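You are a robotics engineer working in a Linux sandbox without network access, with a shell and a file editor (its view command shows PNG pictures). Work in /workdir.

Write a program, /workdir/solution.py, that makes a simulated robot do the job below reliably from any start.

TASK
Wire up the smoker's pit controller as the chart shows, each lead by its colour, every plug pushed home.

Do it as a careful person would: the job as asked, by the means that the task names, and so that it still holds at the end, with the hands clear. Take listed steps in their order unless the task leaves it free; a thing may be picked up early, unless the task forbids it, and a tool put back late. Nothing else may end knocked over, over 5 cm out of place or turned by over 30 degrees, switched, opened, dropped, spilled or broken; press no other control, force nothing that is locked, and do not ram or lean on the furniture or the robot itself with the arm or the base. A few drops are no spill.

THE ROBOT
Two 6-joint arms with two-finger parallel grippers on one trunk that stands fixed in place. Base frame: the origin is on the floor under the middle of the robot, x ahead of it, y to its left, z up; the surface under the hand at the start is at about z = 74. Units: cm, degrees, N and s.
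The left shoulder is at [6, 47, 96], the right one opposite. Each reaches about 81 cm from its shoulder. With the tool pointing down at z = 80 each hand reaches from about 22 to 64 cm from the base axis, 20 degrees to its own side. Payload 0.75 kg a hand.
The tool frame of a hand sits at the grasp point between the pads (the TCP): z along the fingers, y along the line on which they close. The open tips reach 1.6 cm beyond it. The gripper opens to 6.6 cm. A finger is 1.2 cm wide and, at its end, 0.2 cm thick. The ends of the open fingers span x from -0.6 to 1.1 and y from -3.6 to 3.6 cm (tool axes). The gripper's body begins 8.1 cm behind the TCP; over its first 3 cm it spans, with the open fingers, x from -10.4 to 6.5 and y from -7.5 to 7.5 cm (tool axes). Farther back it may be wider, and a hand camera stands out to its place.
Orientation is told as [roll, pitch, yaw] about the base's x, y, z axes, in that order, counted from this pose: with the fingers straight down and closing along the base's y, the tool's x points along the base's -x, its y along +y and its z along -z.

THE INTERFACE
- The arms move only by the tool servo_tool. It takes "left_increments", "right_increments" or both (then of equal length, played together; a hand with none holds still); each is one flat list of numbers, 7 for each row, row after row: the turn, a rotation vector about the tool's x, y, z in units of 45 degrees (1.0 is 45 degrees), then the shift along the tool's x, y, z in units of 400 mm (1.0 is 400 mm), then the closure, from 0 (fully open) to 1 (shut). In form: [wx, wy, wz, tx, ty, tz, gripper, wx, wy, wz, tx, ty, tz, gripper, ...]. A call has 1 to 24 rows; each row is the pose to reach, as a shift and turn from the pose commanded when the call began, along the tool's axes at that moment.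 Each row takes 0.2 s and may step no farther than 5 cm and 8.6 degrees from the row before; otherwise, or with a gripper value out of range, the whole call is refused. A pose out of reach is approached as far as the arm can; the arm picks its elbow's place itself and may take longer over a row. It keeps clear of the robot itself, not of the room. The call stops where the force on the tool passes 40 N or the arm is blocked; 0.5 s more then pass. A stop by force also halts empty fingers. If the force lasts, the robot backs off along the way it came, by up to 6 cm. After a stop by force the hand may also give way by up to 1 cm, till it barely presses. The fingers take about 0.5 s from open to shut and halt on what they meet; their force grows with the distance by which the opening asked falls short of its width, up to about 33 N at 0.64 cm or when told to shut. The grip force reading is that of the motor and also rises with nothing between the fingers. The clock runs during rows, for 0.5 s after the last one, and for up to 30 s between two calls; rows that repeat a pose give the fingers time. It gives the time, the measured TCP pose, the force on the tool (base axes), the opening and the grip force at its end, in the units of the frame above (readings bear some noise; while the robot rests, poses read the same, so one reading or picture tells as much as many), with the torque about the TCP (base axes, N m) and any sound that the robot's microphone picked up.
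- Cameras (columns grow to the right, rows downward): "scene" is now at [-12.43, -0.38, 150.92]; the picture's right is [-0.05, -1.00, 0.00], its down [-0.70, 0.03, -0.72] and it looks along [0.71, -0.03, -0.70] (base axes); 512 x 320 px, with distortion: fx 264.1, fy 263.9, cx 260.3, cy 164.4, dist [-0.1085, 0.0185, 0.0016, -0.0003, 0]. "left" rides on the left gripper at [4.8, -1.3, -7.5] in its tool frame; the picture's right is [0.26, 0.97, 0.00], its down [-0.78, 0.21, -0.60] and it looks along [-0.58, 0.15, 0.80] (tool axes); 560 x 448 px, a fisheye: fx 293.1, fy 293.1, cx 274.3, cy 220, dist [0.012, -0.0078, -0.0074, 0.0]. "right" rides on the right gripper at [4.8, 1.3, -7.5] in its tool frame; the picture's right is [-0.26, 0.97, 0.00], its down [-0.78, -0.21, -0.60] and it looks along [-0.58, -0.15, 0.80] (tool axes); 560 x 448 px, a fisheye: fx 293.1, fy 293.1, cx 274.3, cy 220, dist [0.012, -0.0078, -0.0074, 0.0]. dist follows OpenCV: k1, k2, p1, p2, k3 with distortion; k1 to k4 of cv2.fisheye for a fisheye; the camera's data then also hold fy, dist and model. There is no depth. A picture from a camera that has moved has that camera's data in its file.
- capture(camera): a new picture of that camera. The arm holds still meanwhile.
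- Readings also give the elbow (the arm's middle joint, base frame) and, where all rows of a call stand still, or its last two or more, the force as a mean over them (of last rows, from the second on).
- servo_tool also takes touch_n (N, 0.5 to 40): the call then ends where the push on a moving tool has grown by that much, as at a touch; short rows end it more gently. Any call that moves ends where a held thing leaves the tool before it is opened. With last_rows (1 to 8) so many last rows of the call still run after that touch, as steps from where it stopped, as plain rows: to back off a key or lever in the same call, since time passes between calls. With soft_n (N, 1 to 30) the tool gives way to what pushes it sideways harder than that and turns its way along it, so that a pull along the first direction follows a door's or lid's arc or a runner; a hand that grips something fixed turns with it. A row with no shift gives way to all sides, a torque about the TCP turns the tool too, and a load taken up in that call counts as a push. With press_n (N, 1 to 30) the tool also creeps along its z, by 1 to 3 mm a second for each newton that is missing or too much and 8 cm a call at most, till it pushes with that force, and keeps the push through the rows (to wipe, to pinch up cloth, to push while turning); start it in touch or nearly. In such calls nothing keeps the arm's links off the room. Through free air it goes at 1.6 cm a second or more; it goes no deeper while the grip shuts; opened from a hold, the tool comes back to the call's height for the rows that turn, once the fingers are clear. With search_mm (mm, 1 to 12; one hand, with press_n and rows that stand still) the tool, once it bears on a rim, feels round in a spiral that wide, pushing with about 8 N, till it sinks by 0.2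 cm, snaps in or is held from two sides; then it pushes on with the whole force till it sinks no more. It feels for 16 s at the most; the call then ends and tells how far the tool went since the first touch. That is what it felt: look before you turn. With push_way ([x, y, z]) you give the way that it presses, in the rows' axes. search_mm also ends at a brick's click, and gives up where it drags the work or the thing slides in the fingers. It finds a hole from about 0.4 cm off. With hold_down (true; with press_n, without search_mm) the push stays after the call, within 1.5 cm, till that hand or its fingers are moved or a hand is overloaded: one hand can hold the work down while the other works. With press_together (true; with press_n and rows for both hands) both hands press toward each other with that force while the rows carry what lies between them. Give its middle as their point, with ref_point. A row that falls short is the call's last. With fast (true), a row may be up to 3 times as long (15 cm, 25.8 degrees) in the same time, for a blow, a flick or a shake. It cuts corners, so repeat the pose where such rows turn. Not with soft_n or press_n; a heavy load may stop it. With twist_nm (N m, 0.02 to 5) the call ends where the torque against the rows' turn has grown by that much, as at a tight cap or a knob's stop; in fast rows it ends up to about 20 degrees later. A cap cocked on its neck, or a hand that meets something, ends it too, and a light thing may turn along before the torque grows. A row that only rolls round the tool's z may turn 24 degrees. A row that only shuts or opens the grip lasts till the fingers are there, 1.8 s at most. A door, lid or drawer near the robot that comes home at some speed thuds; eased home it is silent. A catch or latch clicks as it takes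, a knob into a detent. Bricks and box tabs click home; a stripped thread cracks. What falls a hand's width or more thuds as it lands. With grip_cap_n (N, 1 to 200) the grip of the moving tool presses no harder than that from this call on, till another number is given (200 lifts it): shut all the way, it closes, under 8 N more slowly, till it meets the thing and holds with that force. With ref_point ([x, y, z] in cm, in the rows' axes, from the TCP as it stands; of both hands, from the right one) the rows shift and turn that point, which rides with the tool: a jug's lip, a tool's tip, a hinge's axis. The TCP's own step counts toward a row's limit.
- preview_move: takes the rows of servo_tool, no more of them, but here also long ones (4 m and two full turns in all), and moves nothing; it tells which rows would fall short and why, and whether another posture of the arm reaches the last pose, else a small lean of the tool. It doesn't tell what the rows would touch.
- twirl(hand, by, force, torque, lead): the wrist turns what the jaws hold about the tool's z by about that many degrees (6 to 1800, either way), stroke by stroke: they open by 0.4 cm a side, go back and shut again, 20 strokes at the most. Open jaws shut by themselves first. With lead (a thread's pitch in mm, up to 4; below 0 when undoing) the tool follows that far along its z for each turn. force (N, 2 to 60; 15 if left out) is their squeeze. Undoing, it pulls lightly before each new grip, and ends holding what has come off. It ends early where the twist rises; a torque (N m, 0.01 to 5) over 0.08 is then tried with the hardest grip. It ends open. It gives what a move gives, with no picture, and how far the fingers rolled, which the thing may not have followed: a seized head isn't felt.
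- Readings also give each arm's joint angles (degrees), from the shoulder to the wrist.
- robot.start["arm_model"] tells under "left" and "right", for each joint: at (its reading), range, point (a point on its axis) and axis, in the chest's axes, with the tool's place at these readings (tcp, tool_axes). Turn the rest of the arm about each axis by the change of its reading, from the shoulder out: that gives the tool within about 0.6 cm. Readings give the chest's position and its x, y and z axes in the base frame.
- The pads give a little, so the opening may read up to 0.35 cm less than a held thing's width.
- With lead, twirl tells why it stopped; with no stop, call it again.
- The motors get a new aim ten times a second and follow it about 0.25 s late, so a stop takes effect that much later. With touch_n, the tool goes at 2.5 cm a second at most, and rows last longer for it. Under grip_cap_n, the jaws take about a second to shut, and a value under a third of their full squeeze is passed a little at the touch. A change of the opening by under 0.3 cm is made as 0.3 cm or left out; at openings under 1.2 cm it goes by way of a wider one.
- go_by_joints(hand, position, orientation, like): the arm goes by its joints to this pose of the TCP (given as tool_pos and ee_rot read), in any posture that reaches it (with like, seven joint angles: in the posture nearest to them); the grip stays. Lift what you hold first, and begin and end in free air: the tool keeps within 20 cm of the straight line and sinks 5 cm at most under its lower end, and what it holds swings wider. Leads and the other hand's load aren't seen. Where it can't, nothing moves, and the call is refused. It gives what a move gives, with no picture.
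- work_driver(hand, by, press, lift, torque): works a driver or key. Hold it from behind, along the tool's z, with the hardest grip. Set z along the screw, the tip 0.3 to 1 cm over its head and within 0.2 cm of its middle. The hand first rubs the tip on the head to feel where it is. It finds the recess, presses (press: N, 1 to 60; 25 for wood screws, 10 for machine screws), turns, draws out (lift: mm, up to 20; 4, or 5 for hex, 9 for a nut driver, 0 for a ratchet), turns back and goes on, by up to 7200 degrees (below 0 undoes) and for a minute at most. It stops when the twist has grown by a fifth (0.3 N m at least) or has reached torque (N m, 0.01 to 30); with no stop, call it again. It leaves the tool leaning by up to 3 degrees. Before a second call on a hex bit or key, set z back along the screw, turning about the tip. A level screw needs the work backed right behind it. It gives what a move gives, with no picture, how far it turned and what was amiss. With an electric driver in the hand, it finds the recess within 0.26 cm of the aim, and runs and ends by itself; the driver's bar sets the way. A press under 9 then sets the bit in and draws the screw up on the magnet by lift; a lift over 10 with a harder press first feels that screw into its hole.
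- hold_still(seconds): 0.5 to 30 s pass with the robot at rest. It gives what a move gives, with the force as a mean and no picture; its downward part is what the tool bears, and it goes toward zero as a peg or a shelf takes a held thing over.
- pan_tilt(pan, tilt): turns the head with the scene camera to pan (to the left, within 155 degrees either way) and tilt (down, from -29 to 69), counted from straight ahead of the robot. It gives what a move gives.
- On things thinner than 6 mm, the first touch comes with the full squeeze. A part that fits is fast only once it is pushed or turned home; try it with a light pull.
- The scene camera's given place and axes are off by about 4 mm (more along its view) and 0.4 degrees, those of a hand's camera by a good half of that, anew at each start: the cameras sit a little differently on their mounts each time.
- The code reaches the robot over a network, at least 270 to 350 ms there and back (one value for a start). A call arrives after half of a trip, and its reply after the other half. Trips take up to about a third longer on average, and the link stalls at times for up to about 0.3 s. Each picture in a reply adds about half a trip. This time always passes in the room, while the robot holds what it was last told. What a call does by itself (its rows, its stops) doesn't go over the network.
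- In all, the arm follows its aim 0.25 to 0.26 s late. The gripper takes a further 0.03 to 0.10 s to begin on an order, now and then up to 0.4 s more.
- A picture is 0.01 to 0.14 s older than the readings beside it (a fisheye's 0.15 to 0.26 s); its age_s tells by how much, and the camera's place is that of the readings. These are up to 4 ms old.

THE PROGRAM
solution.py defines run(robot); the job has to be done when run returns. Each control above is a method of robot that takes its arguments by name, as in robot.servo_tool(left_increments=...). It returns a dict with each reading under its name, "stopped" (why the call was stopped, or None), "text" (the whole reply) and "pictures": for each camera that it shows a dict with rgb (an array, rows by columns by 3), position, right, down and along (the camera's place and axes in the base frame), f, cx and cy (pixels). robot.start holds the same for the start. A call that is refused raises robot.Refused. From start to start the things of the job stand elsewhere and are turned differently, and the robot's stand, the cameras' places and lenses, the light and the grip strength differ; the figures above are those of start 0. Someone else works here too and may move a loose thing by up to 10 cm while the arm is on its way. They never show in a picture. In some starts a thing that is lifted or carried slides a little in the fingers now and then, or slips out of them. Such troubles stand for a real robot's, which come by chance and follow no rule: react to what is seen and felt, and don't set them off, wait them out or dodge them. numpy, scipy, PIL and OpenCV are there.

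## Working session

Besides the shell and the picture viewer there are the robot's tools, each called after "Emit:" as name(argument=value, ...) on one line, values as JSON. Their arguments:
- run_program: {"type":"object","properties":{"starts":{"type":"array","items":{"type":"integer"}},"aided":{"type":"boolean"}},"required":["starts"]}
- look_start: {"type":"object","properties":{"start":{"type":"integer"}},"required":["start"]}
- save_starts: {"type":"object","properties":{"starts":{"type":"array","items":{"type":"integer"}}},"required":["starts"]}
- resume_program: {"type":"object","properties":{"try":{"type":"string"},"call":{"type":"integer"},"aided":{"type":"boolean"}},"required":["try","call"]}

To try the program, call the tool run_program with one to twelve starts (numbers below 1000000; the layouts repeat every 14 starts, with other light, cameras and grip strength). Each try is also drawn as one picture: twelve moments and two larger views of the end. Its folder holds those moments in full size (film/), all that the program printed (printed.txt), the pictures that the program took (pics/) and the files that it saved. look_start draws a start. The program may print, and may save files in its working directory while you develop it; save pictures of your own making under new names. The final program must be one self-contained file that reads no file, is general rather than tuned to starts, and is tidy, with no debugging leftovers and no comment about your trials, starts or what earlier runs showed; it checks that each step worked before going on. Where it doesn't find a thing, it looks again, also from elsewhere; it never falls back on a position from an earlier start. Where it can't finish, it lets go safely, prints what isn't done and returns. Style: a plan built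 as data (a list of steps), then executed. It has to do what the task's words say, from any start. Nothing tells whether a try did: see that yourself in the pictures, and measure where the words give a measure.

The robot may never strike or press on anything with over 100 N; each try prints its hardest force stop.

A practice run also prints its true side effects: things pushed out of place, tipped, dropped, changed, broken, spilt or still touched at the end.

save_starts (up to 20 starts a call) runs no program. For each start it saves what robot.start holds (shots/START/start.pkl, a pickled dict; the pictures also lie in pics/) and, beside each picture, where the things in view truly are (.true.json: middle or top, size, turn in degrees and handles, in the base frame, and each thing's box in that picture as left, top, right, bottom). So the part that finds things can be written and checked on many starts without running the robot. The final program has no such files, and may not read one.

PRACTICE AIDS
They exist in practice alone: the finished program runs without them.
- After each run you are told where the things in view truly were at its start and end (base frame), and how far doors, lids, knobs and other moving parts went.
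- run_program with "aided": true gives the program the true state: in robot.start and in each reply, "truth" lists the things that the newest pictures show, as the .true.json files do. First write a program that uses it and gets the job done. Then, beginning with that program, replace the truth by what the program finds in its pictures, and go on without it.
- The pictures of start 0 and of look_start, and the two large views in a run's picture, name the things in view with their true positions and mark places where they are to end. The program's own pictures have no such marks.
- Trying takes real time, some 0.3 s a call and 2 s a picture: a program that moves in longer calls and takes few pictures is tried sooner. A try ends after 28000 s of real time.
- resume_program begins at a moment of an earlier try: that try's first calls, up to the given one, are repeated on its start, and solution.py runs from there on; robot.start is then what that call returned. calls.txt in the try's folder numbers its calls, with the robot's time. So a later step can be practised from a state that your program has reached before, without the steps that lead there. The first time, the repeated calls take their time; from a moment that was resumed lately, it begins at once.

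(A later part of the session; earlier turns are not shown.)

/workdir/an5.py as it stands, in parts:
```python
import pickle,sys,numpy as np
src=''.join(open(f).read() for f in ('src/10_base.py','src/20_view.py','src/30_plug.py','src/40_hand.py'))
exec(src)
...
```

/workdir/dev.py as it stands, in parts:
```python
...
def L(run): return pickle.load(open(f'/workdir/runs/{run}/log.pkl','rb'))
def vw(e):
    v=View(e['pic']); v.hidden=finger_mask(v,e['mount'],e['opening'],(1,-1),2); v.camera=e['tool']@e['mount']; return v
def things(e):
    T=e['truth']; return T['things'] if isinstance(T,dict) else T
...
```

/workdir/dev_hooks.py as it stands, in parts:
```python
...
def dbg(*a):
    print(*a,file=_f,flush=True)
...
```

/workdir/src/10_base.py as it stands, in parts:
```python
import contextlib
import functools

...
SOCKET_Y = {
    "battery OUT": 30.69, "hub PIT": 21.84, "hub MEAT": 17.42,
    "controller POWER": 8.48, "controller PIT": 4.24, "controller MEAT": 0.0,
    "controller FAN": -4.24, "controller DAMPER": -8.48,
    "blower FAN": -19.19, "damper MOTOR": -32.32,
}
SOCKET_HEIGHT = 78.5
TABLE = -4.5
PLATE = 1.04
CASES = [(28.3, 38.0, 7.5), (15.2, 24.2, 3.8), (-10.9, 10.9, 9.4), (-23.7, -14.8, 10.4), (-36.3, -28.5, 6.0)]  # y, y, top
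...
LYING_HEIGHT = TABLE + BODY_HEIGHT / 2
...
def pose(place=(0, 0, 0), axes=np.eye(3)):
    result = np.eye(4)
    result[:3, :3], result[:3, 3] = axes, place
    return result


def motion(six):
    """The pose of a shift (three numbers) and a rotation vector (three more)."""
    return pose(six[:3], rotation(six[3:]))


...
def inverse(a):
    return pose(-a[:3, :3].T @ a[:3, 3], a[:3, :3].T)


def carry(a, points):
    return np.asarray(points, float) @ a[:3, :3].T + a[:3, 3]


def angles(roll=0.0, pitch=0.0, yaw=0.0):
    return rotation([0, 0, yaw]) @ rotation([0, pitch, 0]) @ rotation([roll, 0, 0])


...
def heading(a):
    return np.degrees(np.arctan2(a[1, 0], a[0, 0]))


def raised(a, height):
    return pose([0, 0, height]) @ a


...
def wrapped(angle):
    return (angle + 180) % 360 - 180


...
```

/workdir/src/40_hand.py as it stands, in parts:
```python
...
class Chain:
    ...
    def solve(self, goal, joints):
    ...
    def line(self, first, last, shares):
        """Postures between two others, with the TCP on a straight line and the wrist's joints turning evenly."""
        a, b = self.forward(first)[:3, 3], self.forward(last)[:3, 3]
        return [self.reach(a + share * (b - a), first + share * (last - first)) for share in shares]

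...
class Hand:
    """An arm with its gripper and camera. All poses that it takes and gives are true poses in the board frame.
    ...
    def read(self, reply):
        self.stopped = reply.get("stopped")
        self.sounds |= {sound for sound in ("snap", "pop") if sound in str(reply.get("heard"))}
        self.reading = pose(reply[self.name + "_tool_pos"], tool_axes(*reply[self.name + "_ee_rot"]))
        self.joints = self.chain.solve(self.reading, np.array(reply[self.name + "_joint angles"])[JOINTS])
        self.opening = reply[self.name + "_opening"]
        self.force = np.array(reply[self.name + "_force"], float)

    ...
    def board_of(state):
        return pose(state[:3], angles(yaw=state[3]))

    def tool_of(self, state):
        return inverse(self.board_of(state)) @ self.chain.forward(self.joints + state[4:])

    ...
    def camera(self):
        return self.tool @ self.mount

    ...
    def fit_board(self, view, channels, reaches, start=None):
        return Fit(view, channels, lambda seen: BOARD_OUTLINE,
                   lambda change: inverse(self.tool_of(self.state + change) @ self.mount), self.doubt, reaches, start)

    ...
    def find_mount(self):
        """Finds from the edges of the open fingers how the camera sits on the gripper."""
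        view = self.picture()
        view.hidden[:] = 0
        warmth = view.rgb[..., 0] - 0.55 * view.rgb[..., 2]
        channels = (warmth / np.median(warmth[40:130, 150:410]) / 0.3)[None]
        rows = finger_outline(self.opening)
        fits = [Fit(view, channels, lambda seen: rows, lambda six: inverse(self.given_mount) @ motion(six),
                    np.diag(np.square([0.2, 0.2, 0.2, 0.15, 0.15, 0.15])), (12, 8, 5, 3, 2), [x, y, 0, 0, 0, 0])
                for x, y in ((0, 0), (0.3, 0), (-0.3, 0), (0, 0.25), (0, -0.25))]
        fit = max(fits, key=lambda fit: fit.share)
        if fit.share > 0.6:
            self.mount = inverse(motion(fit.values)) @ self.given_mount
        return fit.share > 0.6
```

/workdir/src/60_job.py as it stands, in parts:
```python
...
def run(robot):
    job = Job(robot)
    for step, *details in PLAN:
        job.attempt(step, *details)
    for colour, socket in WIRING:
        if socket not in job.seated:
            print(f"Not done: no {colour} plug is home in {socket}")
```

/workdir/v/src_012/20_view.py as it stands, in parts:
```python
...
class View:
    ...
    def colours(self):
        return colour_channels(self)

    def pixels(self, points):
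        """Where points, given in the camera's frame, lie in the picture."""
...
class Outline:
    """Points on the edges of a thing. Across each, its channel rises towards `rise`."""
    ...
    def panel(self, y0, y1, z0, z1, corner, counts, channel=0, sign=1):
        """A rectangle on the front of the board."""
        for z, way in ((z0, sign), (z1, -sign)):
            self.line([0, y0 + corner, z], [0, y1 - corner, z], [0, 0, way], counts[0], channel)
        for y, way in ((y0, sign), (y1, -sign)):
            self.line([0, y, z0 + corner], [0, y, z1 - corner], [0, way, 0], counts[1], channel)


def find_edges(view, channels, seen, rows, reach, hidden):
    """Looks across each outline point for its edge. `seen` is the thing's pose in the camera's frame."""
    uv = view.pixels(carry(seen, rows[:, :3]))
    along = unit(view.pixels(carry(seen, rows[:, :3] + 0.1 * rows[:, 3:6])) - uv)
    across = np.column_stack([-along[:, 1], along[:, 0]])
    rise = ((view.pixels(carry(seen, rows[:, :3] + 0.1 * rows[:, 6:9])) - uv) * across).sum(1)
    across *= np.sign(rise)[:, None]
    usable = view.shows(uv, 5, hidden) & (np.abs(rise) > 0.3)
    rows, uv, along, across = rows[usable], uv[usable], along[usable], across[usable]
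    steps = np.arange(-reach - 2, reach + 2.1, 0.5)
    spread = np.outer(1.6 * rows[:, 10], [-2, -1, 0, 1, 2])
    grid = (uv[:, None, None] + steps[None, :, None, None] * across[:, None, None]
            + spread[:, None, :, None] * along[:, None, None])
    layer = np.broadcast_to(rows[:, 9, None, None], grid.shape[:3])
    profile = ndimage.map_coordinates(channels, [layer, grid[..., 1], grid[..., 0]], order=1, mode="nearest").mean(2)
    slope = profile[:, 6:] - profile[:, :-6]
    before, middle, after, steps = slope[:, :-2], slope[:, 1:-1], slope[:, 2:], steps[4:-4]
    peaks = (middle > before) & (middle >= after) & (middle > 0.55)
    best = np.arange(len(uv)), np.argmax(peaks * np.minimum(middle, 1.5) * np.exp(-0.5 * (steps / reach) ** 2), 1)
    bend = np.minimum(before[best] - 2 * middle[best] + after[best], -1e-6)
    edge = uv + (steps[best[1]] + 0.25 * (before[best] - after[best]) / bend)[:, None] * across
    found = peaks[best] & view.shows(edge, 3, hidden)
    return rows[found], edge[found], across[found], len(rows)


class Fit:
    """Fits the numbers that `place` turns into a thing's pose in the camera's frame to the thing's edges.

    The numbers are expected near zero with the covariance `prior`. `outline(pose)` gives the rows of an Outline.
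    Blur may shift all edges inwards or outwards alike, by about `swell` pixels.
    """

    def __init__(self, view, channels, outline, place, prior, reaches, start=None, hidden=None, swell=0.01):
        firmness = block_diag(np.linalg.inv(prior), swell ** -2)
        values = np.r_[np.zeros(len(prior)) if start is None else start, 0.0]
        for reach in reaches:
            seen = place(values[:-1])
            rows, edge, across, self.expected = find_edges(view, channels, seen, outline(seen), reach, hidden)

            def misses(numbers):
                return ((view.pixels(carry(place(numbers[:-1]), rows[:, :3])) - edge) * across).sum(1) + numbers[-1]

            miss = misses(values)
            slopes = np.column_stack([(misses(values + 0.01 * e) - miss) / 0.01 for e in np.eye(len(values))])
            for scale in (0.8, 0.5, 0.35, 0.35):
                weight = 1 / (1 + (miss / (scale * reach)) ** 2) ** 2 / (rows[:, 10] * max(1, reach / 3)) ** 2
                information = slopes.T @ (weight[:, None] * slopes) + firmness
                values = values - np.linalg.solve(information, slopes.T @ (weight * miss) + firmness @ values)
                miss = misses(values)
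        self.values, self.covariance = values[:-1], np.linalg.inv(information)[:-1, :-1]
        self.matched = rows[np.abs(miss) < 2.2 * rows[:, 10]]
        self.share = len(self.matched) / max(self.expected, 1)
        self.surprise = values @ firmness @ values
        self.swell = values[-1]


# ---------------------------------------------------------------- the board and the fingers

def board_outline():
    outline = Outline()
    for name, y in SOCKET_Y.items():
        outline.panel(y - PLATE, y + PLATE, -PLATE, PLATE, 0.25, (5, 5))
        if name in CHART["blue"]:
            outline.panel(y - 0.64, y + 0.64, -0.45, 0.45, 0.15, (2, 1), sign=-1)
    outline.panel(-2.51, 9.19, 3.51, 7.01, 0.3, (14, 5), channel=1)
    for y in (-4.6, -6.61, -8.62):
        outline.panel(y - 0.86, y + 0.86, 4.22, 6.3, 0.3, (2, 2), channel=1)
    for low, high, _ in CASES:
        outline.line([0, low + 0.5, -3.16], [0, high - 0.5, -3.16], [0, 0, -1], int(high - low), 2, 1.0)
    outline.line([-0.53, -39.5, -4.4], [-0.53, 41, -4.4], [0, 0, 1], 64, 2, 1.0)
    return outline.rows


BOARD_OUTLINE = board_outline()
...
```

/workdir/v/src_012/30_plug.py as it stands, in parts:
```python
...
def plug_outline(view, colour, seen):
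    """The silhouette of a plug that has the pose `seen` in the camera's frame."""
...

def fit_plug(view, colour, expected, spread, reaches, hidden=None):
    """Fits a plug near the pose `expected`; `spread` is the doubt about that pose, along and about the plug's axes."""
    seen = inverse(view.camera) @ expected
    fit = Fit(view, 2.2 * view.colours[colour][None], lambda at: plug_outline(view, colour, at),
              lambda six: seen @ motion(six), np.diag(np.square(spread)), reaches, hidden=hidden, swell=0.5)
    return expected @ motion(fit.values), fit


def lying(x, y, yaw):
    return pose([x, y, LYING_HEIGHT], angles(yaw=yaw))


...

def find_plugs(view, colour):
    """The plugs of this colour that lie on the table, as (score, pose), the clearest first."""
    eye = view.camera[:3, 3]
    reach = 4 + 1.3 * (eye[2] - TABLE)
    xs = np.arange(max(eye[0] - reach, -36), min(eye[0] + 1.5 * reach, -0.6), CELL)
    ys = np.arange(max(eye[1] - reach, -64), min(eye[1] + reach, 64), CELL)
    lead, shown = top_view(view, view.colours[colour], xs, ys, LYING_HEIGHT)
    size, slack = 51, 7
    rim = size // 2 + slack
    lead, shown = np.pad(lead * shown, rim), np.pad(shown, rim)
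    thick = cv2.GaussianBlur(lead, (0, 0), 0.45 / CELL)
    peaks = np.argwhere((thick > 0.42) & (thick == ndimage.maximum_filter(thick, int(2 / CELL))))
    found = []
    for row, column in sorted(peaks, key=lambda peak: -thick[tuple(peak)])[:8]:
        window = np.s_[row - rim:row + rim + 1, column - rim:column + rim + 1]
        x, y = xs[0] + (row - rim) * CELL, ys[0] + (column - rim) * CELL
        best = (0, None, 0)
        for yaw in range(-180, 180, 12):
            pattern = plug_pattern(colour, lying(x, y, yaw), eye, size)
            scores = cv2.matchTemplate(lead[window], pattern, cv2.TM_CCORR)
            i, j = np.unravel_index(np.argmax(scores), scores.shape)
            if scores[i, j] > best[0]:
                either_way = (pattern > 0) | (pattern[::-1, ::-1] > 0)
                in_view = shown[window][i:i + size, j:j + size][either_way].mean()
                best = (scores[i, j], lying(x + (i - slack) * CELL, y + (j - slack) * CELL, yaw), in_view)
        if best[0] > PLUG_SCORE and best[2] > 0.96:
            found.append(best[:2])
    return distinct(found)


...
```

View /workdir/v/m.png

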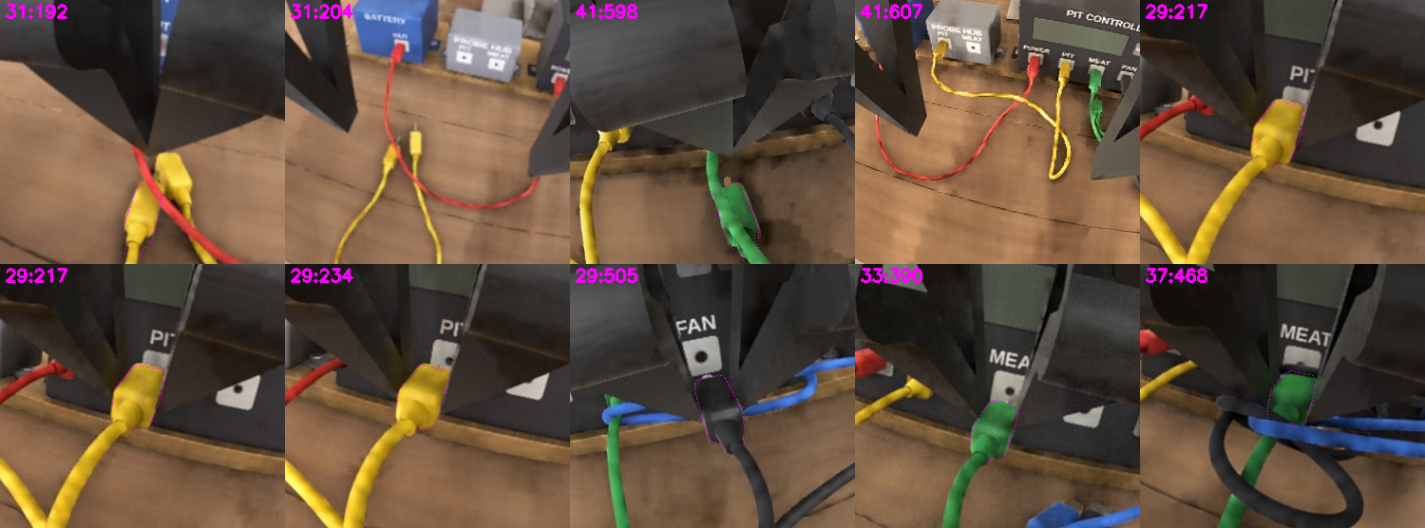

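```bash
cd /workdir; cp -r src v/src_013; grep -h "fingers 0.0" runs/013*/dbg.txt | awk '{printf "%.1f\n",$5}' | sort -n | uniq -c | tr '\n' ';'; python3 - <<'E'
s=open('src/10_base.py').read()
s=s.replace('''    "battery OUT": 30.69, "hub PIT": 21.84, "hub MEAT": 17.42,
    "controller POWER": 8.48, "controller PIT": 4.24, "controller MEAT": 0.0,
    "controller FAN": -4.24, "controller DAMPER": -8.48,
    "blower FAN": -19.19, "damper MOTOR": -32.32,
''','''    "battery OUT": 30.5, "hub PIT": 21.7, "hub MEAT": 17.3,
    "controller POWER": 8.4, "controller PIT": 4.2, "controller MEAT": 0.0,
    "controller FAN": -4.2, "controller DAMPER": -8.4,
    "blower FAN": -19.0, "damper MOTOR": -32.0,
''').replace("PLATE = 1.04","PLATE = 1.03")
s=s.replace("import contextlib\n","import collections\nimport contextlib\n")
s=s.replace('''def raised(a, height):''','''def tilt(a):
    """How far the x axis points down."""
    return -np.degrees(np.arcsin(np.clip(a[2, 0], -1, 1)))


def roll_of(a):
    return np.degrees(np.arctan2(a[2, 1], a[2, 2]))


def levelled(a):
    return pose(a[:3, 3], angles(yaw=heading(a)))


def raised(a, height):''')
open('src/10_base.py','w').write(s)

s=open('src/20_view.py').read()
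a=s.index('def find_edges');b=s.index('# ---------------------------------------------------------------- the board and the fingers')
old=s[a:b]
new=old.replace('''def find_edges(view, channels, seen, rows, reach, hidden):
    """Looks across each outline point for its edge. `seen` is the thing's pose in the camera's frame."""
''','''# A thing in a view: `place` turns some numbers into its pose in the camera's frame, and `outline` turns that pose
# into the rows of an Outline. `hidden`, unless it is None, replaces the view's own mask.
Sight = collections.namedtuple("Sight", "view channels outline place hidden")


def find_edges(sight, numbers, reach):
    """Looks across each outline point for its edge."""
    view, channels, hidden, seen = sight.view, sight.channels, sight.hidden, sight.place(numbers)
    rows = sight.outline(seen)
''')
new=new[:new.index('class Fit')]+'''class Fit:
    """Fits the numbers that place a thing to its edges in one sight or more.

    The numbers are expected near zero with the covariance `prior`.
    Blur may shift all edges inwards or outwards alike, by about `swell` pixels.
    """

    def __init__(self, sights, prior, reaches, start=None, swell=0.01):
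        def misses(numbers):
            return numbers[-1] + np.concatenate([
                ((sight.view.pixels(carry(sight.place(numbers[:-1]), points[:, :3])) - edge) * across).sum(1)
                for sight, (points, edge, across, _) in zip(sights, edges)])

        firmness = block_diag(np.linalg.inv(prior), swell ** -2)
        values = np.r_[np.zeros(len(prior)) if start is None else start, 0.0]
        for reach in reaches:
            edges = [find_edges(sight, values[:-1], reach) for sight in sights]
            rows, miss = np.vstack([found[0] for found in edges]), misses(values)
            slopes = np.column_stack([(misses(values + 0.01 * e) - miss) / 0.01 for e in np.eye(len(values))])
            for scale in (0.8, 0.5, 0.35, 0.35):
                weight = 1 / (1 + (miss / (scale * reach)) ** 2) ** 2 / (rows[:, 10] * max(1, reach / 3)) ** 2
                information = slopes.T @ (weight[:, None] * slopes) + firmness
                values = values - np.linalg.solve(information, slopes.T @ (weight * miss) + firmness @ values)
                miss = misses(values)
        self.values, self.covariance = values[:-1], np.linalg.inv(information)[:-1, :-1]
        self.matched, self.expected = rows[np.abs(miss) < 2.2 * rows[:, 10]], sum(found[3] for found in edges)
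        self.share = len(self.matched) / max(self.expected, 1)


'''
s=s[:a]+new+s[b:]
s=s.replace('''    outline.panel(-2.51, 9.19, 3.51, 7.01, 0.3, (14, 5), channel=1)
    for y in (-4.6, -6.61, -8.62):
        outline.panel(y - 0.86, y + 0.86, 4.22, 6.3, 0.3, (2, 2), channel=1)
    for low, high, _ in CASES:
        outline.line([0, low + 0.5, -3.16], [0, high - 0.5, -3.16], [0, 0, -1], int(high - low), 2, 1.0)
    outline.line([-0.53, -39.5, -4.4], [-0.53, 41, -4.4], [0, 0, 1], 64, 2, 1.0)''','''    outline.panel(-2.49, 9.11, 3.48, 6.95, 0.3, (14, 5), channel=1)
    for y in (-4.56, -6.55, -8.55):
        outline.panel(y - 0.85, y + 0.85, 4.18, 6.25, 0.3, (2, 2), channel=1)
    for low, high, _ in CASES:
        outline.line([0, low + 0.5, -3.13], [0, high - 0.5, -3.13], [0, 0, -1], int(high - low), 2, 1.0)
    outline.line([-0.53, -39.5, -4.37], [-0.53, 41, -4.37], [0, 0, 1], 64, 2, 1.0)''')
open('src/20_view.py','w').write(s)

s=open('src/30_plug.py').read()
a=s.index('def fit_plug');b=s.index('def lying(')
s=s[:a]+'''def fit_plug(views, colour, expected, spread, reaches, hidden=None):
    """Fits a plug near the pose `expected`; `spread` is the doubt about that pose, along and about the plug's axes."""
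    def sight(view):
        seen = inverse(view.camera) @ expected
        return Sight(view, 2.2 * view.colours[colour][None], lambda at: plug_outline(view, colour, at),
                     lambda six: seen @ motion(six), hidden)

    fit = Fit([sight(view) for view in views], np.diag(np.square(spread)), reaches, swell=0.5)
    return expected @ motion(fit.values), fit


'''+s[b:]
s=s.replace('''def find_plugs(view, colour):
    """The plugs of this colour that lie on the table, as (score, pose), the clearest first."""''','''def find_plugs(view, colour, least_in_view=0.96):
    """The plugs of this colour, taken as lying flat on the table: (score, pose), the clearest first."""''').replace("best[2] > 0.96","best[2] > least_in_view")
s+='''

def measure_plug(views, colour, rough):
    """The pose of a plug on the table from close views. Its cord may hold it on its nose or on an edge.

    `rough` is its pose as found in the first view, taken as lying flat. Also gives the share of its outline that fits.
    """
    flat, best = fit_plug(views, colour, rough, [0.4, 0.4, 0.05, 1, 1, 6], (10, 6, 4, 2))
    plug, flat_score = lying(*flat[:2, 3], heading(flat)), 2 * len(best.matched) - best.expected
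    if best.share > 0.88:
        return plug, best.share
    eye, score = views[0].camera[:3, 3], flat_score + 0.12 * best.expected
    for height, nose_down in ((0.2, 0), (0.7, 12), (1.3, 28), (2.0, 45), (2.6, 15)):
        middle = rough[:3, 3] + (eye - rough[:3, 3]) * height / (eye[2] - LYING_HEIGHT)
        for roll, turn in ((0, 0), (45, 0), (0, 40), (0, -40), (0, 180)):
            guess = pose(middle, angles(roll, nose_down, heading(rough) + turn))
            other, fit = fit_plug(views, colour, guess, [0.6, 0.5, 0.5, 20, 12, 20], (14, 9, 6, 4, 2))
            if 2 * len(fit.matched) - fit.expected > score and other[2, 3] > LYING_HEIGHT - 0.3:
                plug, best, score = other, fit, 2 * len(fit.matched) - fit.expected
    return plug, best.share
'''
open('src/30_plug.py','w').write(s)

s=open('src/40_hand.py').read()
s=s.replace('''        return Fit(view, channels, lambda seen: BOARD_OUTLINE,
                   lambda change: inverse(self.tool_of(self.state + change) @ self.mount), self.doubt, reaches, start)''','''        sight = Sight(view, channels, lambda seen: BOARD_OUTLINE,
                      lambda change: inverse(self.tool_of(self.state + change) @ self.mount), None)
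        return Fit([sight], self.doubt, reaches, start)''')
s=s.replace('''        fits = [Fit(view, channels, lambda seen: rows, lambda six: inverse(self.given_mount) @ motion(six),
                    np.diag(np.square([0.2, 0.2, 0.2, 0.15, 0.15, 0.15])), (12, 8, 5, 3, 2), [x, y, 0, 0, 0, 0])
''','''        sight = Sight(view, channels, lambda seen: rows, lambda six: inverse(self.given_mount) @ motion(six), None)
        fits = [Fit([sight], np.diag(np.square([0.2, 0.2, 0.2, 0.15, 0.15, 0.15])), (12, 8, 5, 3, 2), [x, y, 0, 0, 0, 0])
''')
open('src/40_hand.py','w').write(s)
E
cat > t7.py <<'E'
"""measure_plug on the hover view + the pick view of logged runs, against the truth"""
from dev import *
import re,time
from multiprocessing import Pool
def job(run):
    out=[]
    l=L(run);txt=open(f'runs/{run}/dbg.txt').read()
    for m in re.finditer(r'#(\d+) t=\d+ pick\(\w+, (\w+), \[([^\]]*)\]',txt):
        n,c=int(m[1]),m[2];p=np.array(m[3].split(),float)
        i=[k for k,e in enumerate(l) if e['n']==n]
        if not i or c not in sys.argv[1]: continue
        es=l[i[0]:i[0]+2];vs=[vw(e) for e in es]
        F=find_plugs(vs[0],c,0.7)
        if not F: continue
        rough=min((q for _,q in F),key=lambda q:np.linalg.norm(q[:3,3]-p))
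        t0=time.time();P,sh=measure_plug(vs,c,rough);dt=time.time()-t0
        B=Hand.board_of(es[0]['state']);T=[t for t in things(es[0]) if t['name']==c+' plug']
        if not T: continue
        t=min(T,key=lambda t:np.linalg.norm(np.array(t['centre'])-carry(B,P[:3,3])))
        if sh<0.85 or abs(t['tilt']-90)>4:
            out.append('%s %d %s share %.2f  z %.2f/%.2f yaw %.0f/%.0f tilt %.0f/%.0f roll %.0f moved %.2f  %.1fs'%(run[-2:],n,c,sh,P[2,3]-TABLE,t['centre'][2]-74,heading(P),wrapped(t['yaw']+90),tilt(P),t['tilt']-90,roll_of(P),np.linalg.norm(P[:2,3]-p[:2]),dt))
    return out
with Pool(2) as P:
    for o in P.map(job,['013_start%s'%s for s in sys.argv[2:]]): print('\n'.join(o))
E
OMP_NUM_THREADS=1 python3 t7.py green 32 35 41
```

```text
     21 0.0;      1 0.3;      1 0.6;      1 1.1;    160 1.2;      1 1.3;      1 1.4;     36 1.5;      4 1.6;     12 1.7;32 385 green share 0.80  z 1.16/1.40 yaw -6/16 tilt 21/-30 roll 51 moved 0.27  2.3s
32 405 green share 0.91  z 1.65/1.30 yaw 6/20 tilt 28/-29 roll 64 moved 0.51  2.3s
32 563 green share 0.94  z 1.44/1.20 yaw 2/9 tilt 26/-26 roll -16 moved 0.60  2.5s
32 593 green share 0.88  z 1.57/1.20 yaw 1/7 tilt 26/-26 roll -14 moved 0.45  2.7s
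32 624 green share 0.91  z 1.33/1.10 yaw 5/7 tilt 23/-23 roll -2 moved 0.33  2.5s
32 857 green share 0.28  z 3.47/0.80 yaw -93/116 tilt 25/-10 roll -35 moved 2.36  2.5s
32 928 green share 0.93  z 0.82/1.20 yaw -85/90 tilt -16/13 roll -27 moved 0.18  2.4s
32 946 green share 0.97  z 1.01/1.10 yaw -111/67 tilt -12/16 roll -2 moved 0.36  2.5s
32 963 green share 0.79  z 1.20/0.80 yaw -53/126 tilt 8/0 roll 8 moved 0.48  2.5s
35 284 green share 0.82  z 0.65/0.80 yaw 28/28 tilt 11/-10 roll 1 moved 0.15  2.4s
35 460 green share 0.81  z 0.65/0.70 yaw -60/-58 tilt -0/-1 roll 0 moved 0.04  2.2s
35 496 green share 0.71  z 1.71/0.60 yaw -102/-104 tilt 6/0 roll 3 moved 1.13  2.4s
35 597 green share 0.83  z 1.05/0.80 yaw -2/-2 tilt 0/0 roll 13 moved 0.49  2.3s
41 291 green share 0.96  z 1.13/1.10 yaw -3/-1 tilt 23/-23 roll -6 moved 0.06  2.4s
41 540 green share 0.62  z 0.65/0.70 yaw 88/88 tilt -0/0 roll 0 moved 0.02  2.2s
41 582 green share 0.78  z 1.05/1.20 yaw -125/-10 tilt 32/-26 roll 7 moved 0.28  2.3s
41 596 green share 0.68  z 0.65/1.00 yaw 10/8 tilt -0/-16 roll 0 moved 0.06  2.3s
41 622 green share 0.86  z 1.42/1.00 yaw -1/0 tilt 22/-21 roll -2 moved 0.25  2.2s
41 704 green share 0.95  z 1.12/1.00 yaw -8/-7 tilt 17/-17 roll 84 moved 0.18  2.4s
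41 916 green share 0.59  z 1.28/1.10 yaw -19/48 tilt 22/-22 roll 7 moved 0.40  2.3s
```

```bash
cd /workdir && ls && wc -l src/*.py && cat build.sh && cat src/10_base.py src/20_view.py
```

```text
__pycache__
an1.py
an10.py
an11.py
an12.py
an13.py
an14.py
an2.py
an3.py
an4.py
an5.py
an6.py
an7.py
an8.py
an9.py
ba0.py
ba1.pkl
ba1.py
ba2.pkl
ba2.py
build.sh
dev.py
dev_hooks.py
dev_job.py
exp1.py
exp2.py
exp3.py
exp4.py
exp5.py
exp_lib.py
fing0.py
fing1.pkl
fing1.py
geo.py
kin.py
lib0.py
mont.py
mv.py
ortho.py
pics
plot.py
plugfit0.py
pv.py
runs
shots
show.py
sm.py
solution.py
src
start0
stops.py
sv.py
t1.py
t2.py
t3.py
t4.py
t5.py
t6.py
t7.py
tr.sh
trk.py
v
  135 src/10_base.py
  202 src/20_view.py
  168 src/30_plug.py
  293 src/40_hand.py
   19 src/50_scene.py
   58 src/55_grip.py
  407 src/60_job.py
 1282 total
#!/bin/bash
cd /workdir; cat src/*.py "$@" > solution.py; python3 -m py_compile solution.py
import collections
import contextlib
import functools

import cv2
import numpy as np
from scipy import ndimage
from scipy.linalg import block_diag
from scipy.spatial.transform import Rotation

# Lengths are in cm and angles in degrees. Poses are 4 x 4 matrices.
# The board frame has its origin in the controller's MEAT socket, x into the
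# sockets, y to the left and z up.

# What the chart asks for: the two sockets that each lead joins.
CHART = {
    "red": ("battery OUT", "controller POWER"),
    "yellow": ("hub PIT", "controller PIT"),
    "green": ("hub MEAT", "controller MEAT"),
    "black": ("blower FAN", "controller FAN"),
    "blue": ("damper MOTOR", "controller DAMPER"),
}

# The build of the board.
SOCKET_Y = {
    "battery OUT": 30.5, "hub PIT": 21.7, "hub MEAT": 17.3,
    "controller POWER": 8.4, "controller PIT": 4.2, "controller MEAT": 0.0,
    "controller FAN": -4.2, "controller DAMPER": -8.4,
    "blower FAN": -19.0, "damper MOTOR": -32.0,
}
SOCKET_HEIGHT = 78.5
TABLE = -4.5
PLATE = 1.03
CASES = [(28.3, 38.0, 7.5), (15.2, 24.2, 3.8), (-10.9, 10.9, 9.4), (-23.7, -14.8, 10.4), (-36.3, -28.5, 6.0)]  # y, y, top

# The build of the plugs. A plug's frame lies in the middle of its body, x towards its tip.
BODY_LENGTH, BODY_HEIGHT, BODY_ROUNDING, BOOT_LENGTH = 2.8, 1.3, 0.25, 0.9
LYING_HEIGHT = TABLE + BODY_HEIGHT / 2
BODY_WIDTH = {"red": 1.3, "yellow": 1.3, "green": 1.3, "black": 1.3, "blue": 1.6}
PIN_LENGTH = {"red": 0.9, "yellow": 1.4, "green": 1.4, "black": 0.9, "blue": 1.3}


# ---------------------------------------------------------------- poses

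def rotation(vector):
    return cv2.Rodrigues(np.radians(np.asarray(vector, float)))[0]


def rotation_vector(matrix):
    skew = np.array([matrix[2, 1] - matrix[1, 2], matrix[0, 2] - matrix[2, 0], matrix[1, 0] - matrix[0, 1]]) / 2
    sine, cosine = np.linalg.norm(skew), (np.trace(matrix) - 1) / 2
    if cosine < -0.9:
        return np.degrees(cv2.Rodrigues(np.ascontiguousarray(matrix))[0].ravel())
    return np.degrees(skew * np.arctan2(sine, cosine) / max(sine, 1e-12))


def pose(place=(0, 0, 0), axes=np.eye(3)):
    result = np.eye(4)
    result[:3, :3], result[:3, 3] = axes, place
    return result


def motion(six):
    """The pose of a shift (three numbers) and a rotation vector (three more)."""
    return pose(six[:3], rotation(six[3:]))


def difference(a, b):
    """The six numbers for which a @ motion(them) is b."""
    step = inverse(a) @ b
    return np.r_[step[:3, 3], rotation_vector(step[:3, :3])]


def shortfall(goal, a):
    """The shift and the turn, along the axes of the frame that both are given in, which take `a` to `goal`."""
    return np.r_[goal[:3, 3] - a[:3, 3], rotation_vector(goal[:3, :3] @ a[:3, :3].T)]


def inverse(a):
    return pose(-a[:3, :3].T @ a[:3, 3], a[:3, :3].T)


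def carry(a, points):
    return np.asarray(points, float) @ a[:3, :3].T + a[:3, 3]


def angles(roll=0.0, pitch=0.0, yaw=0.0):
    return rotation([0, 0, yaw]) @ rotation([0, pitch, 0]) @ rotation([roll, 0, 0])


def tool_axes(roll=0.0, pitch=0.0, yaw=0.0):
    return angles(roll, pitch, yaw) @ np.diag([-1.0, 1.0, -1.0])


def squared_up(matrix):
    u, _, vt = np.linalg.svd(matrix)
    return u @ vt


def unit(vectors):
    return vectors / np.maximum(np.linalg.norm(vectors, axis=-1, keepdims=True), 1e-9)


def heading(a):
    return np.degrees(np.arctan2(a[1, 0], a[0, 0]))


def tilt(a):
    """How far the x axis points down."""
    return -np.degrees(np.arcsin(np.clip(a[2, 0], -1, 1)))


def roll_of(a):
    return np.degrees(np.arctan2(a[2, 1], a[2, 2]))


def levelled(a):
    return pose(a[:3, 3], angles(yaw=heading(a)))


def raised(a, height):
    return pose([0, 0, height]) @ a


def distance(a, b):
    return np.linalg.norm(a[:3, 3] - b[:3, 3])


def wrapped(angle):
    return (angle + 180) % 360 - 180


class Trouble(Exception):
    """A step did not work."""


# ---------------------------------------------------------------- pictures

class View:
    """One picture with its lens."""

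    def __init__(self, picture):
        self.rgb = cv2.GaussianBlur(picture["rgb"].astype(np.float32), (0, 0), 0.7)
        self.size = np.array(self.rgb.shape[1::-1])
        self.focal = np.array([picture["f"], picture.get("fy", picture["f"])])
        self.centre = np.array([picture["cx"], picture["cy"]])
        self.dist = np.asarray(picture.get("dist", np.zeros(5)), float)
        self.fisheye = picture.get("model") == "fisheye"
        axes = np.column_stack([picture["right"], picture["down"], picture["along"]])
        self.camera = self.given = pose(picture["position"], squared_up(axes))
        self.hidden = np.zeros(self.rgb.shape[:2], np.uint8)

    def colours(self):
        return colour_channels(self)

    def pixels(self, points):
        """Where points, given in the camera's frame, lie in the picture."""
        k = self.dist
        if self.fisheye:
            radius = np.hypot(points[..., 0], points[..., 1]) + 1e-9
            theta = np.minimum(np.arctan2(radius, points[..., 2]), 1.4)
            bent = theta * np.polyval([k[3], k[2], k[1], k[0], 1], theta ** 2)
            flat = points[..., :2] * (bent / radius)[..., None]
        else:
            x, y = points[..., 0] / points[..., 2], points[..., 1] / points[..., 2]
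            r2 = x * x + y * y
            gain = np.polyval([k[4], k[1], k[0], 1], r2)
            flat = np.stack([x * gain + 2 * k[2] * x * y + k[3] * (r2 + 2 * x * x),
                             y * gain + 2 * k[3] * x * y + k[2] * (r2 + 2 * y * y)], -1)
        return flat * self.focal + self.centre

    def shows(self, uv, margin=3, hidden=None):
        """Which pixels lie within the picture and are not hidden."""
        inside = ((uv > margin) & (uv < self.size - 1 - margin)).all(-1)
        if self.fisheye:
            inside &= np.linalg.norm(uv - self.centre, axis=-1) < 1.03 * self.focal[0] - margin
        index = np.clip(np.round(uv).astype(int), 0, self.size - 1)
        return inside & ((self.hidden if hidden is None else hidden)[index[..., 1], index[..., 0]] == 0)

    def shadow(self, corners):
        """The mask of a convex solid whose corners are given in the camera's frame."""
        corners = np.asarray(corners)
        rays = unit(corners)
        axis = unit(rays.mean(0))
        across = unit(np.cross(axis, [0, 1, 0]))
        flat = rays @ np.column_stack([across, np.cross(axis, across)]) / np.maximum(rays @ axis, 0.05)[:, None]
        ring = corners[cv2.convexHull(flat.astype(np.float32), returnPoints=False)[:, 0]]
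        share = np.linspace(0, 1, 8, endpoint=False)[None, :, None]
        rim = ring[:, None] * (1 - share) + np.roll(ring, -1, 0)[:, None] * share
        mask = np.zeros_like(self.hidden)
        return cv2.fillPoly(mask, [np.round(self.pixels(rim.reshape(-1, 3))).astype(np.int32)], 1)


def top_view(view, image, xs, ys, z):
    """An image of the view as laid on the level plane at height z, with rows along xs and columns along ys."""
    x, y = np.meshgrid(xs, ys, indexing="ij")
    uv = view.pixels(carry(inverse(view.camera), np.stack([x, y, np.full_like(x, z)], -1))).astype(np.float32)
    return cv2.remap(image, uv[..., 0], uv[..., 1], cv2.INTER_LINEAR), view.shows(uv)


class Outline:
    """Points on the edges of a thing. Across each, its channel rises towards `rise`."""

    def __init__(self):
        self.rows = np.zeros((0, 11))

    def line(self, a, b, rise, count, channel=0, noise=0.5):
        a, b = np.array(a, float), np.array(b, float)
        points = a + np.outer((np.arange(count) + 0.5) / count, b - a)
        rest = np.tile(np.r_[unit(b - a), rise, channel, noise], (count, 1))
        self.rows = np.vstack([self.rows, np.hstack([points, rest])])

    def panel(self, y0, y1, z0, z1, corner, counts, channel=0, sign=1):
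        """A rectangle on the front of the board."""
        for z, way in ((z0, sign), (z1, -sign)):
            self.line([0, y0 + corner, z], [0, y1 - corner, z], [0, 0, way], counts[0], channel)
        for y, way in ((y0, sign), (y1, -sign)):
            self.line([0, y, z0 + corner], [0, y, z1 - corner], [0, way, 0], counts[1], channel)


# A thing in a view: `place` turns some numbers into its pose in the camera's frame, and `outline` turns that pose
# into the rows of an Outline. `hidden`, unless it is None, replaces the view's own mask.
Sight = collections.namedtuple("Sight", "view channels outline place hidden")


def find_edges(sight, numbers, reach):
    """Looks across each outline point for its edge."""
    view, channels, hidden, seen = sight.view, sight.channels, sight.hidden, sight.place(numbers)
    rows = sight.outline(seen)
    uv = view.pixels(carry(seen, rows[:, :3]))
    along = unit(view.pixels(carry(seen, rows[:, :3] + 0.1 * rows[:, 3:6])) - uv)
    across = np.column_stack([-along[:, 1], along[:, 0]])
    rise = ((view.pixels(carry(seen, rows[:, :3] + 0.1 * rows[:, 6:9])) - uv) * across).sum(1)
    across *= np.sign(rise)[:, None]
    usable = view.shows(uv, 5, hidden) & (np.abs(rise) > 0.3)
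    rows, uv, along, across = rows[usable], uv[usable], along[usable], across[usable]
    steps = np.arange(-reach - 2, reach + 2.1, 0.5)
    spread = np.outer(1.6 * rows[:, 10], [-2, -1, 0, 1, 2])
    grid = (uv[:, None, None] + steps[None, :, None, None] * across[:, None, None]
            + spread[:, None, :, None] * along[:, None, None])
    layer = np.broadcast_to(rows[:, 9, None, None], grid.shape[:3])
    profile = ndimage.map_coordinates(channels, [layer, grid[..., 1], grid[..., 0]], order=1, mode="nearest").mean(2)
    slope = profile[:, 6:] - profile[:, :-6]
    before, middle, after, steps = slope[:, :-2], slope[:, 1:-1], slope[:, 2:], steps[4:-4]
    peaks = (middle > before) & (middle >= after) & (middle > 0.55)
    best = np.arange(len(uv)), np.argmax(peaks * np.minimum(middle, 1.5) * np.exp(-0.5 * (steps / reach) ** 2), 1)
    bend = np.minimum(before[best] - 2 * middle[best] + after[best], -1e-6)
    edge = uv + (steps[best[1]] + 0.25 * (before[best] - after[best]) / bend)[:, None] * across
    found = peaks[best] & view.shows(edge, 3, hidden)
    return rows[found], edge[found], across[found], len(rows)


class Fit:
    """Fits the numbers that place a thing to its edges in one sight or more.

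    The numbers are expected near zero with the covariance `prior`.
    Blur may shift all edges inwards or outwards alike, by about `swell` pixels.
    """

    def __init__(self, sights, prior, reaches, start=None, swell=0.01):
        def misses(numbers):
            return numbers[-1] + np.concatenate([
                ((sight.view.pixels(carry(sight.place(numbers[:-1]), points[:, :3])) - edge) * across).sum(1)
                for sight, (points, edge, across, _) in zip(sights, edges)])

        firmness = block_diag(np.linalg.inv(prior), swell ** -2)
        values = np.r_[np.zeros(len(prior)) if start is None else start, 0.0]
        for reach in reaches:
            edges = [find_edges(sight, values[:-1], reach) for sight in sights]
            rows, miss = np.vstack([found[0] for found in edges]), misses(values)
            slopes = np.column_stack([(misses(values + 0.01 * e) - miss) / 0.01 for e in np.eye(len(values))])
            for scale in (0.8, 0.5, 0.35, 0.35):
                weight = 1 / (1 + (miss / (scale * reach)) ** 2) ** 2 / (rows[:, 10] * max(1, reach / 3)) ** 2
                information = slopes.T @ (weight[:, None] * slopes) + firmness
                values = values - np.linalg.solve(information, slopes.T @ (weight * miss) + firmness @ values)
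                miss = misses(values)
        self.values, self.covariance = values[:-1], np.linalg.inv(information)[:-1, :-1]
        self.matched, self.expected = rows[np.abs(miss) < 2.2 * rows[:, 10]], sum(found[3] for found in edges)
        self.share = len(self.matched) / max(self.expected, 1)


# ---------------------------------------------------------------- the board and the fingers

def board_outline():
    outline = Outline()
    for name, y in SOCKET_Y.items():
        outline.panel(y - PLATE, y + PLATE, -PLATE, PLATE, 0.25, (5, 5))
        if name in CHART["blue"]:
            outline.panel(y - 0.64, y + 0.64, -0.45, 0.45, 0.15, (2, 1), sign=-1)
    outline.panel(-2.49, 9.11, 3.48, 6.95, 0.3, (14, 5), channel=1)
    for y in (-4.56, -6.55, -8.55):
        outline.panel(y - 0.85, y + 0.85, 4.18, 6.25, 0.3, (2, 2), channel=1)
    for low, high, _ in CASES:
        outline.line([0, low + 0.5, -3.13], [0, high - 0.5, -3.13], [0, 0, -1], int(high - low), 2, 1.0)
    outline.line([-0.53, -39.5, -4.37], [-0.53, 41, -4.37], [0, 0, 1], 64, 2, 1.0)
    return outline.rows


BOARD_OUTLINE = board_outline()
SOCKETS = np.array([[0, y, 0] for y in SOCKET_Y.values()])


def board_channels(view):
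    """Channels in which the white plates, the display and the yellowish board stand out."""
    red, green, blue = np.moveaxis(view.rgb, -1, 0)
    return np.stack([view.rgb.min(-1) / 55, np.log(green + 10) / 0.35,
                     (2 * green - red - blue) / (red + green + blue + 20) / 0.05])


def finger_outline(opening):
    outline = Outline()
    for side in (1, -1):
        def at(x, y, z):
            return [x, side * (y + opening / 2), z]
        outline.line(at(-0.18, 0.0, 1.58), at(-2.15, 0.55, -3.96), [-1, 0, 0], 16)
        outline.line(at(0.82, 0.27, 1.57), at(1.45, 1.53, -1.48), [1, side, 0], 10)
        outline.line(at(0.0, 0.0, 1.635), at(0.65, 0.02, 1.655), [0, -0.3 * side, 1], 3)
    return outline.rows


# A finger as convex parts in the tool's frame, y counted outwards from the pad.
FINGER_PARTS = [
    np.array([[-0.16, 0, 1.63], [0.81, 0, 1.66], [0.78, 0.2, 1.75], [-3.0, 0.78, -6.4], [2.0, 0.6, -5.0],
              [1.9, 2.4, -3.6], [-3.0, 2.6, -6.4]]),
    np.array([[x, y, z] for y in (0.8, 2.7) for x, z in ((2.0, -3.7), (2.7, -4.6), (2.5, -5.5), (1.2, -7.6), (-3.0, -7.6))]),
]
FINGER_HEEL = np.array([0.81, 0.0, 1.68])


def finger_mask(view, mount, opening, sides, margin):
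    mask = np.zeros_like(view.hidden)
    for side in sides:
        for part in FINGER_PARTS:
            mask |= view.shadow(carry(inverse(mount), (part + [0, opening / 2, 0]) * [1, side, 1]))
    return cv2.dilate(mask, np.ones((2 * margin + 1, 2 * margin + 1), np.uint8))
```

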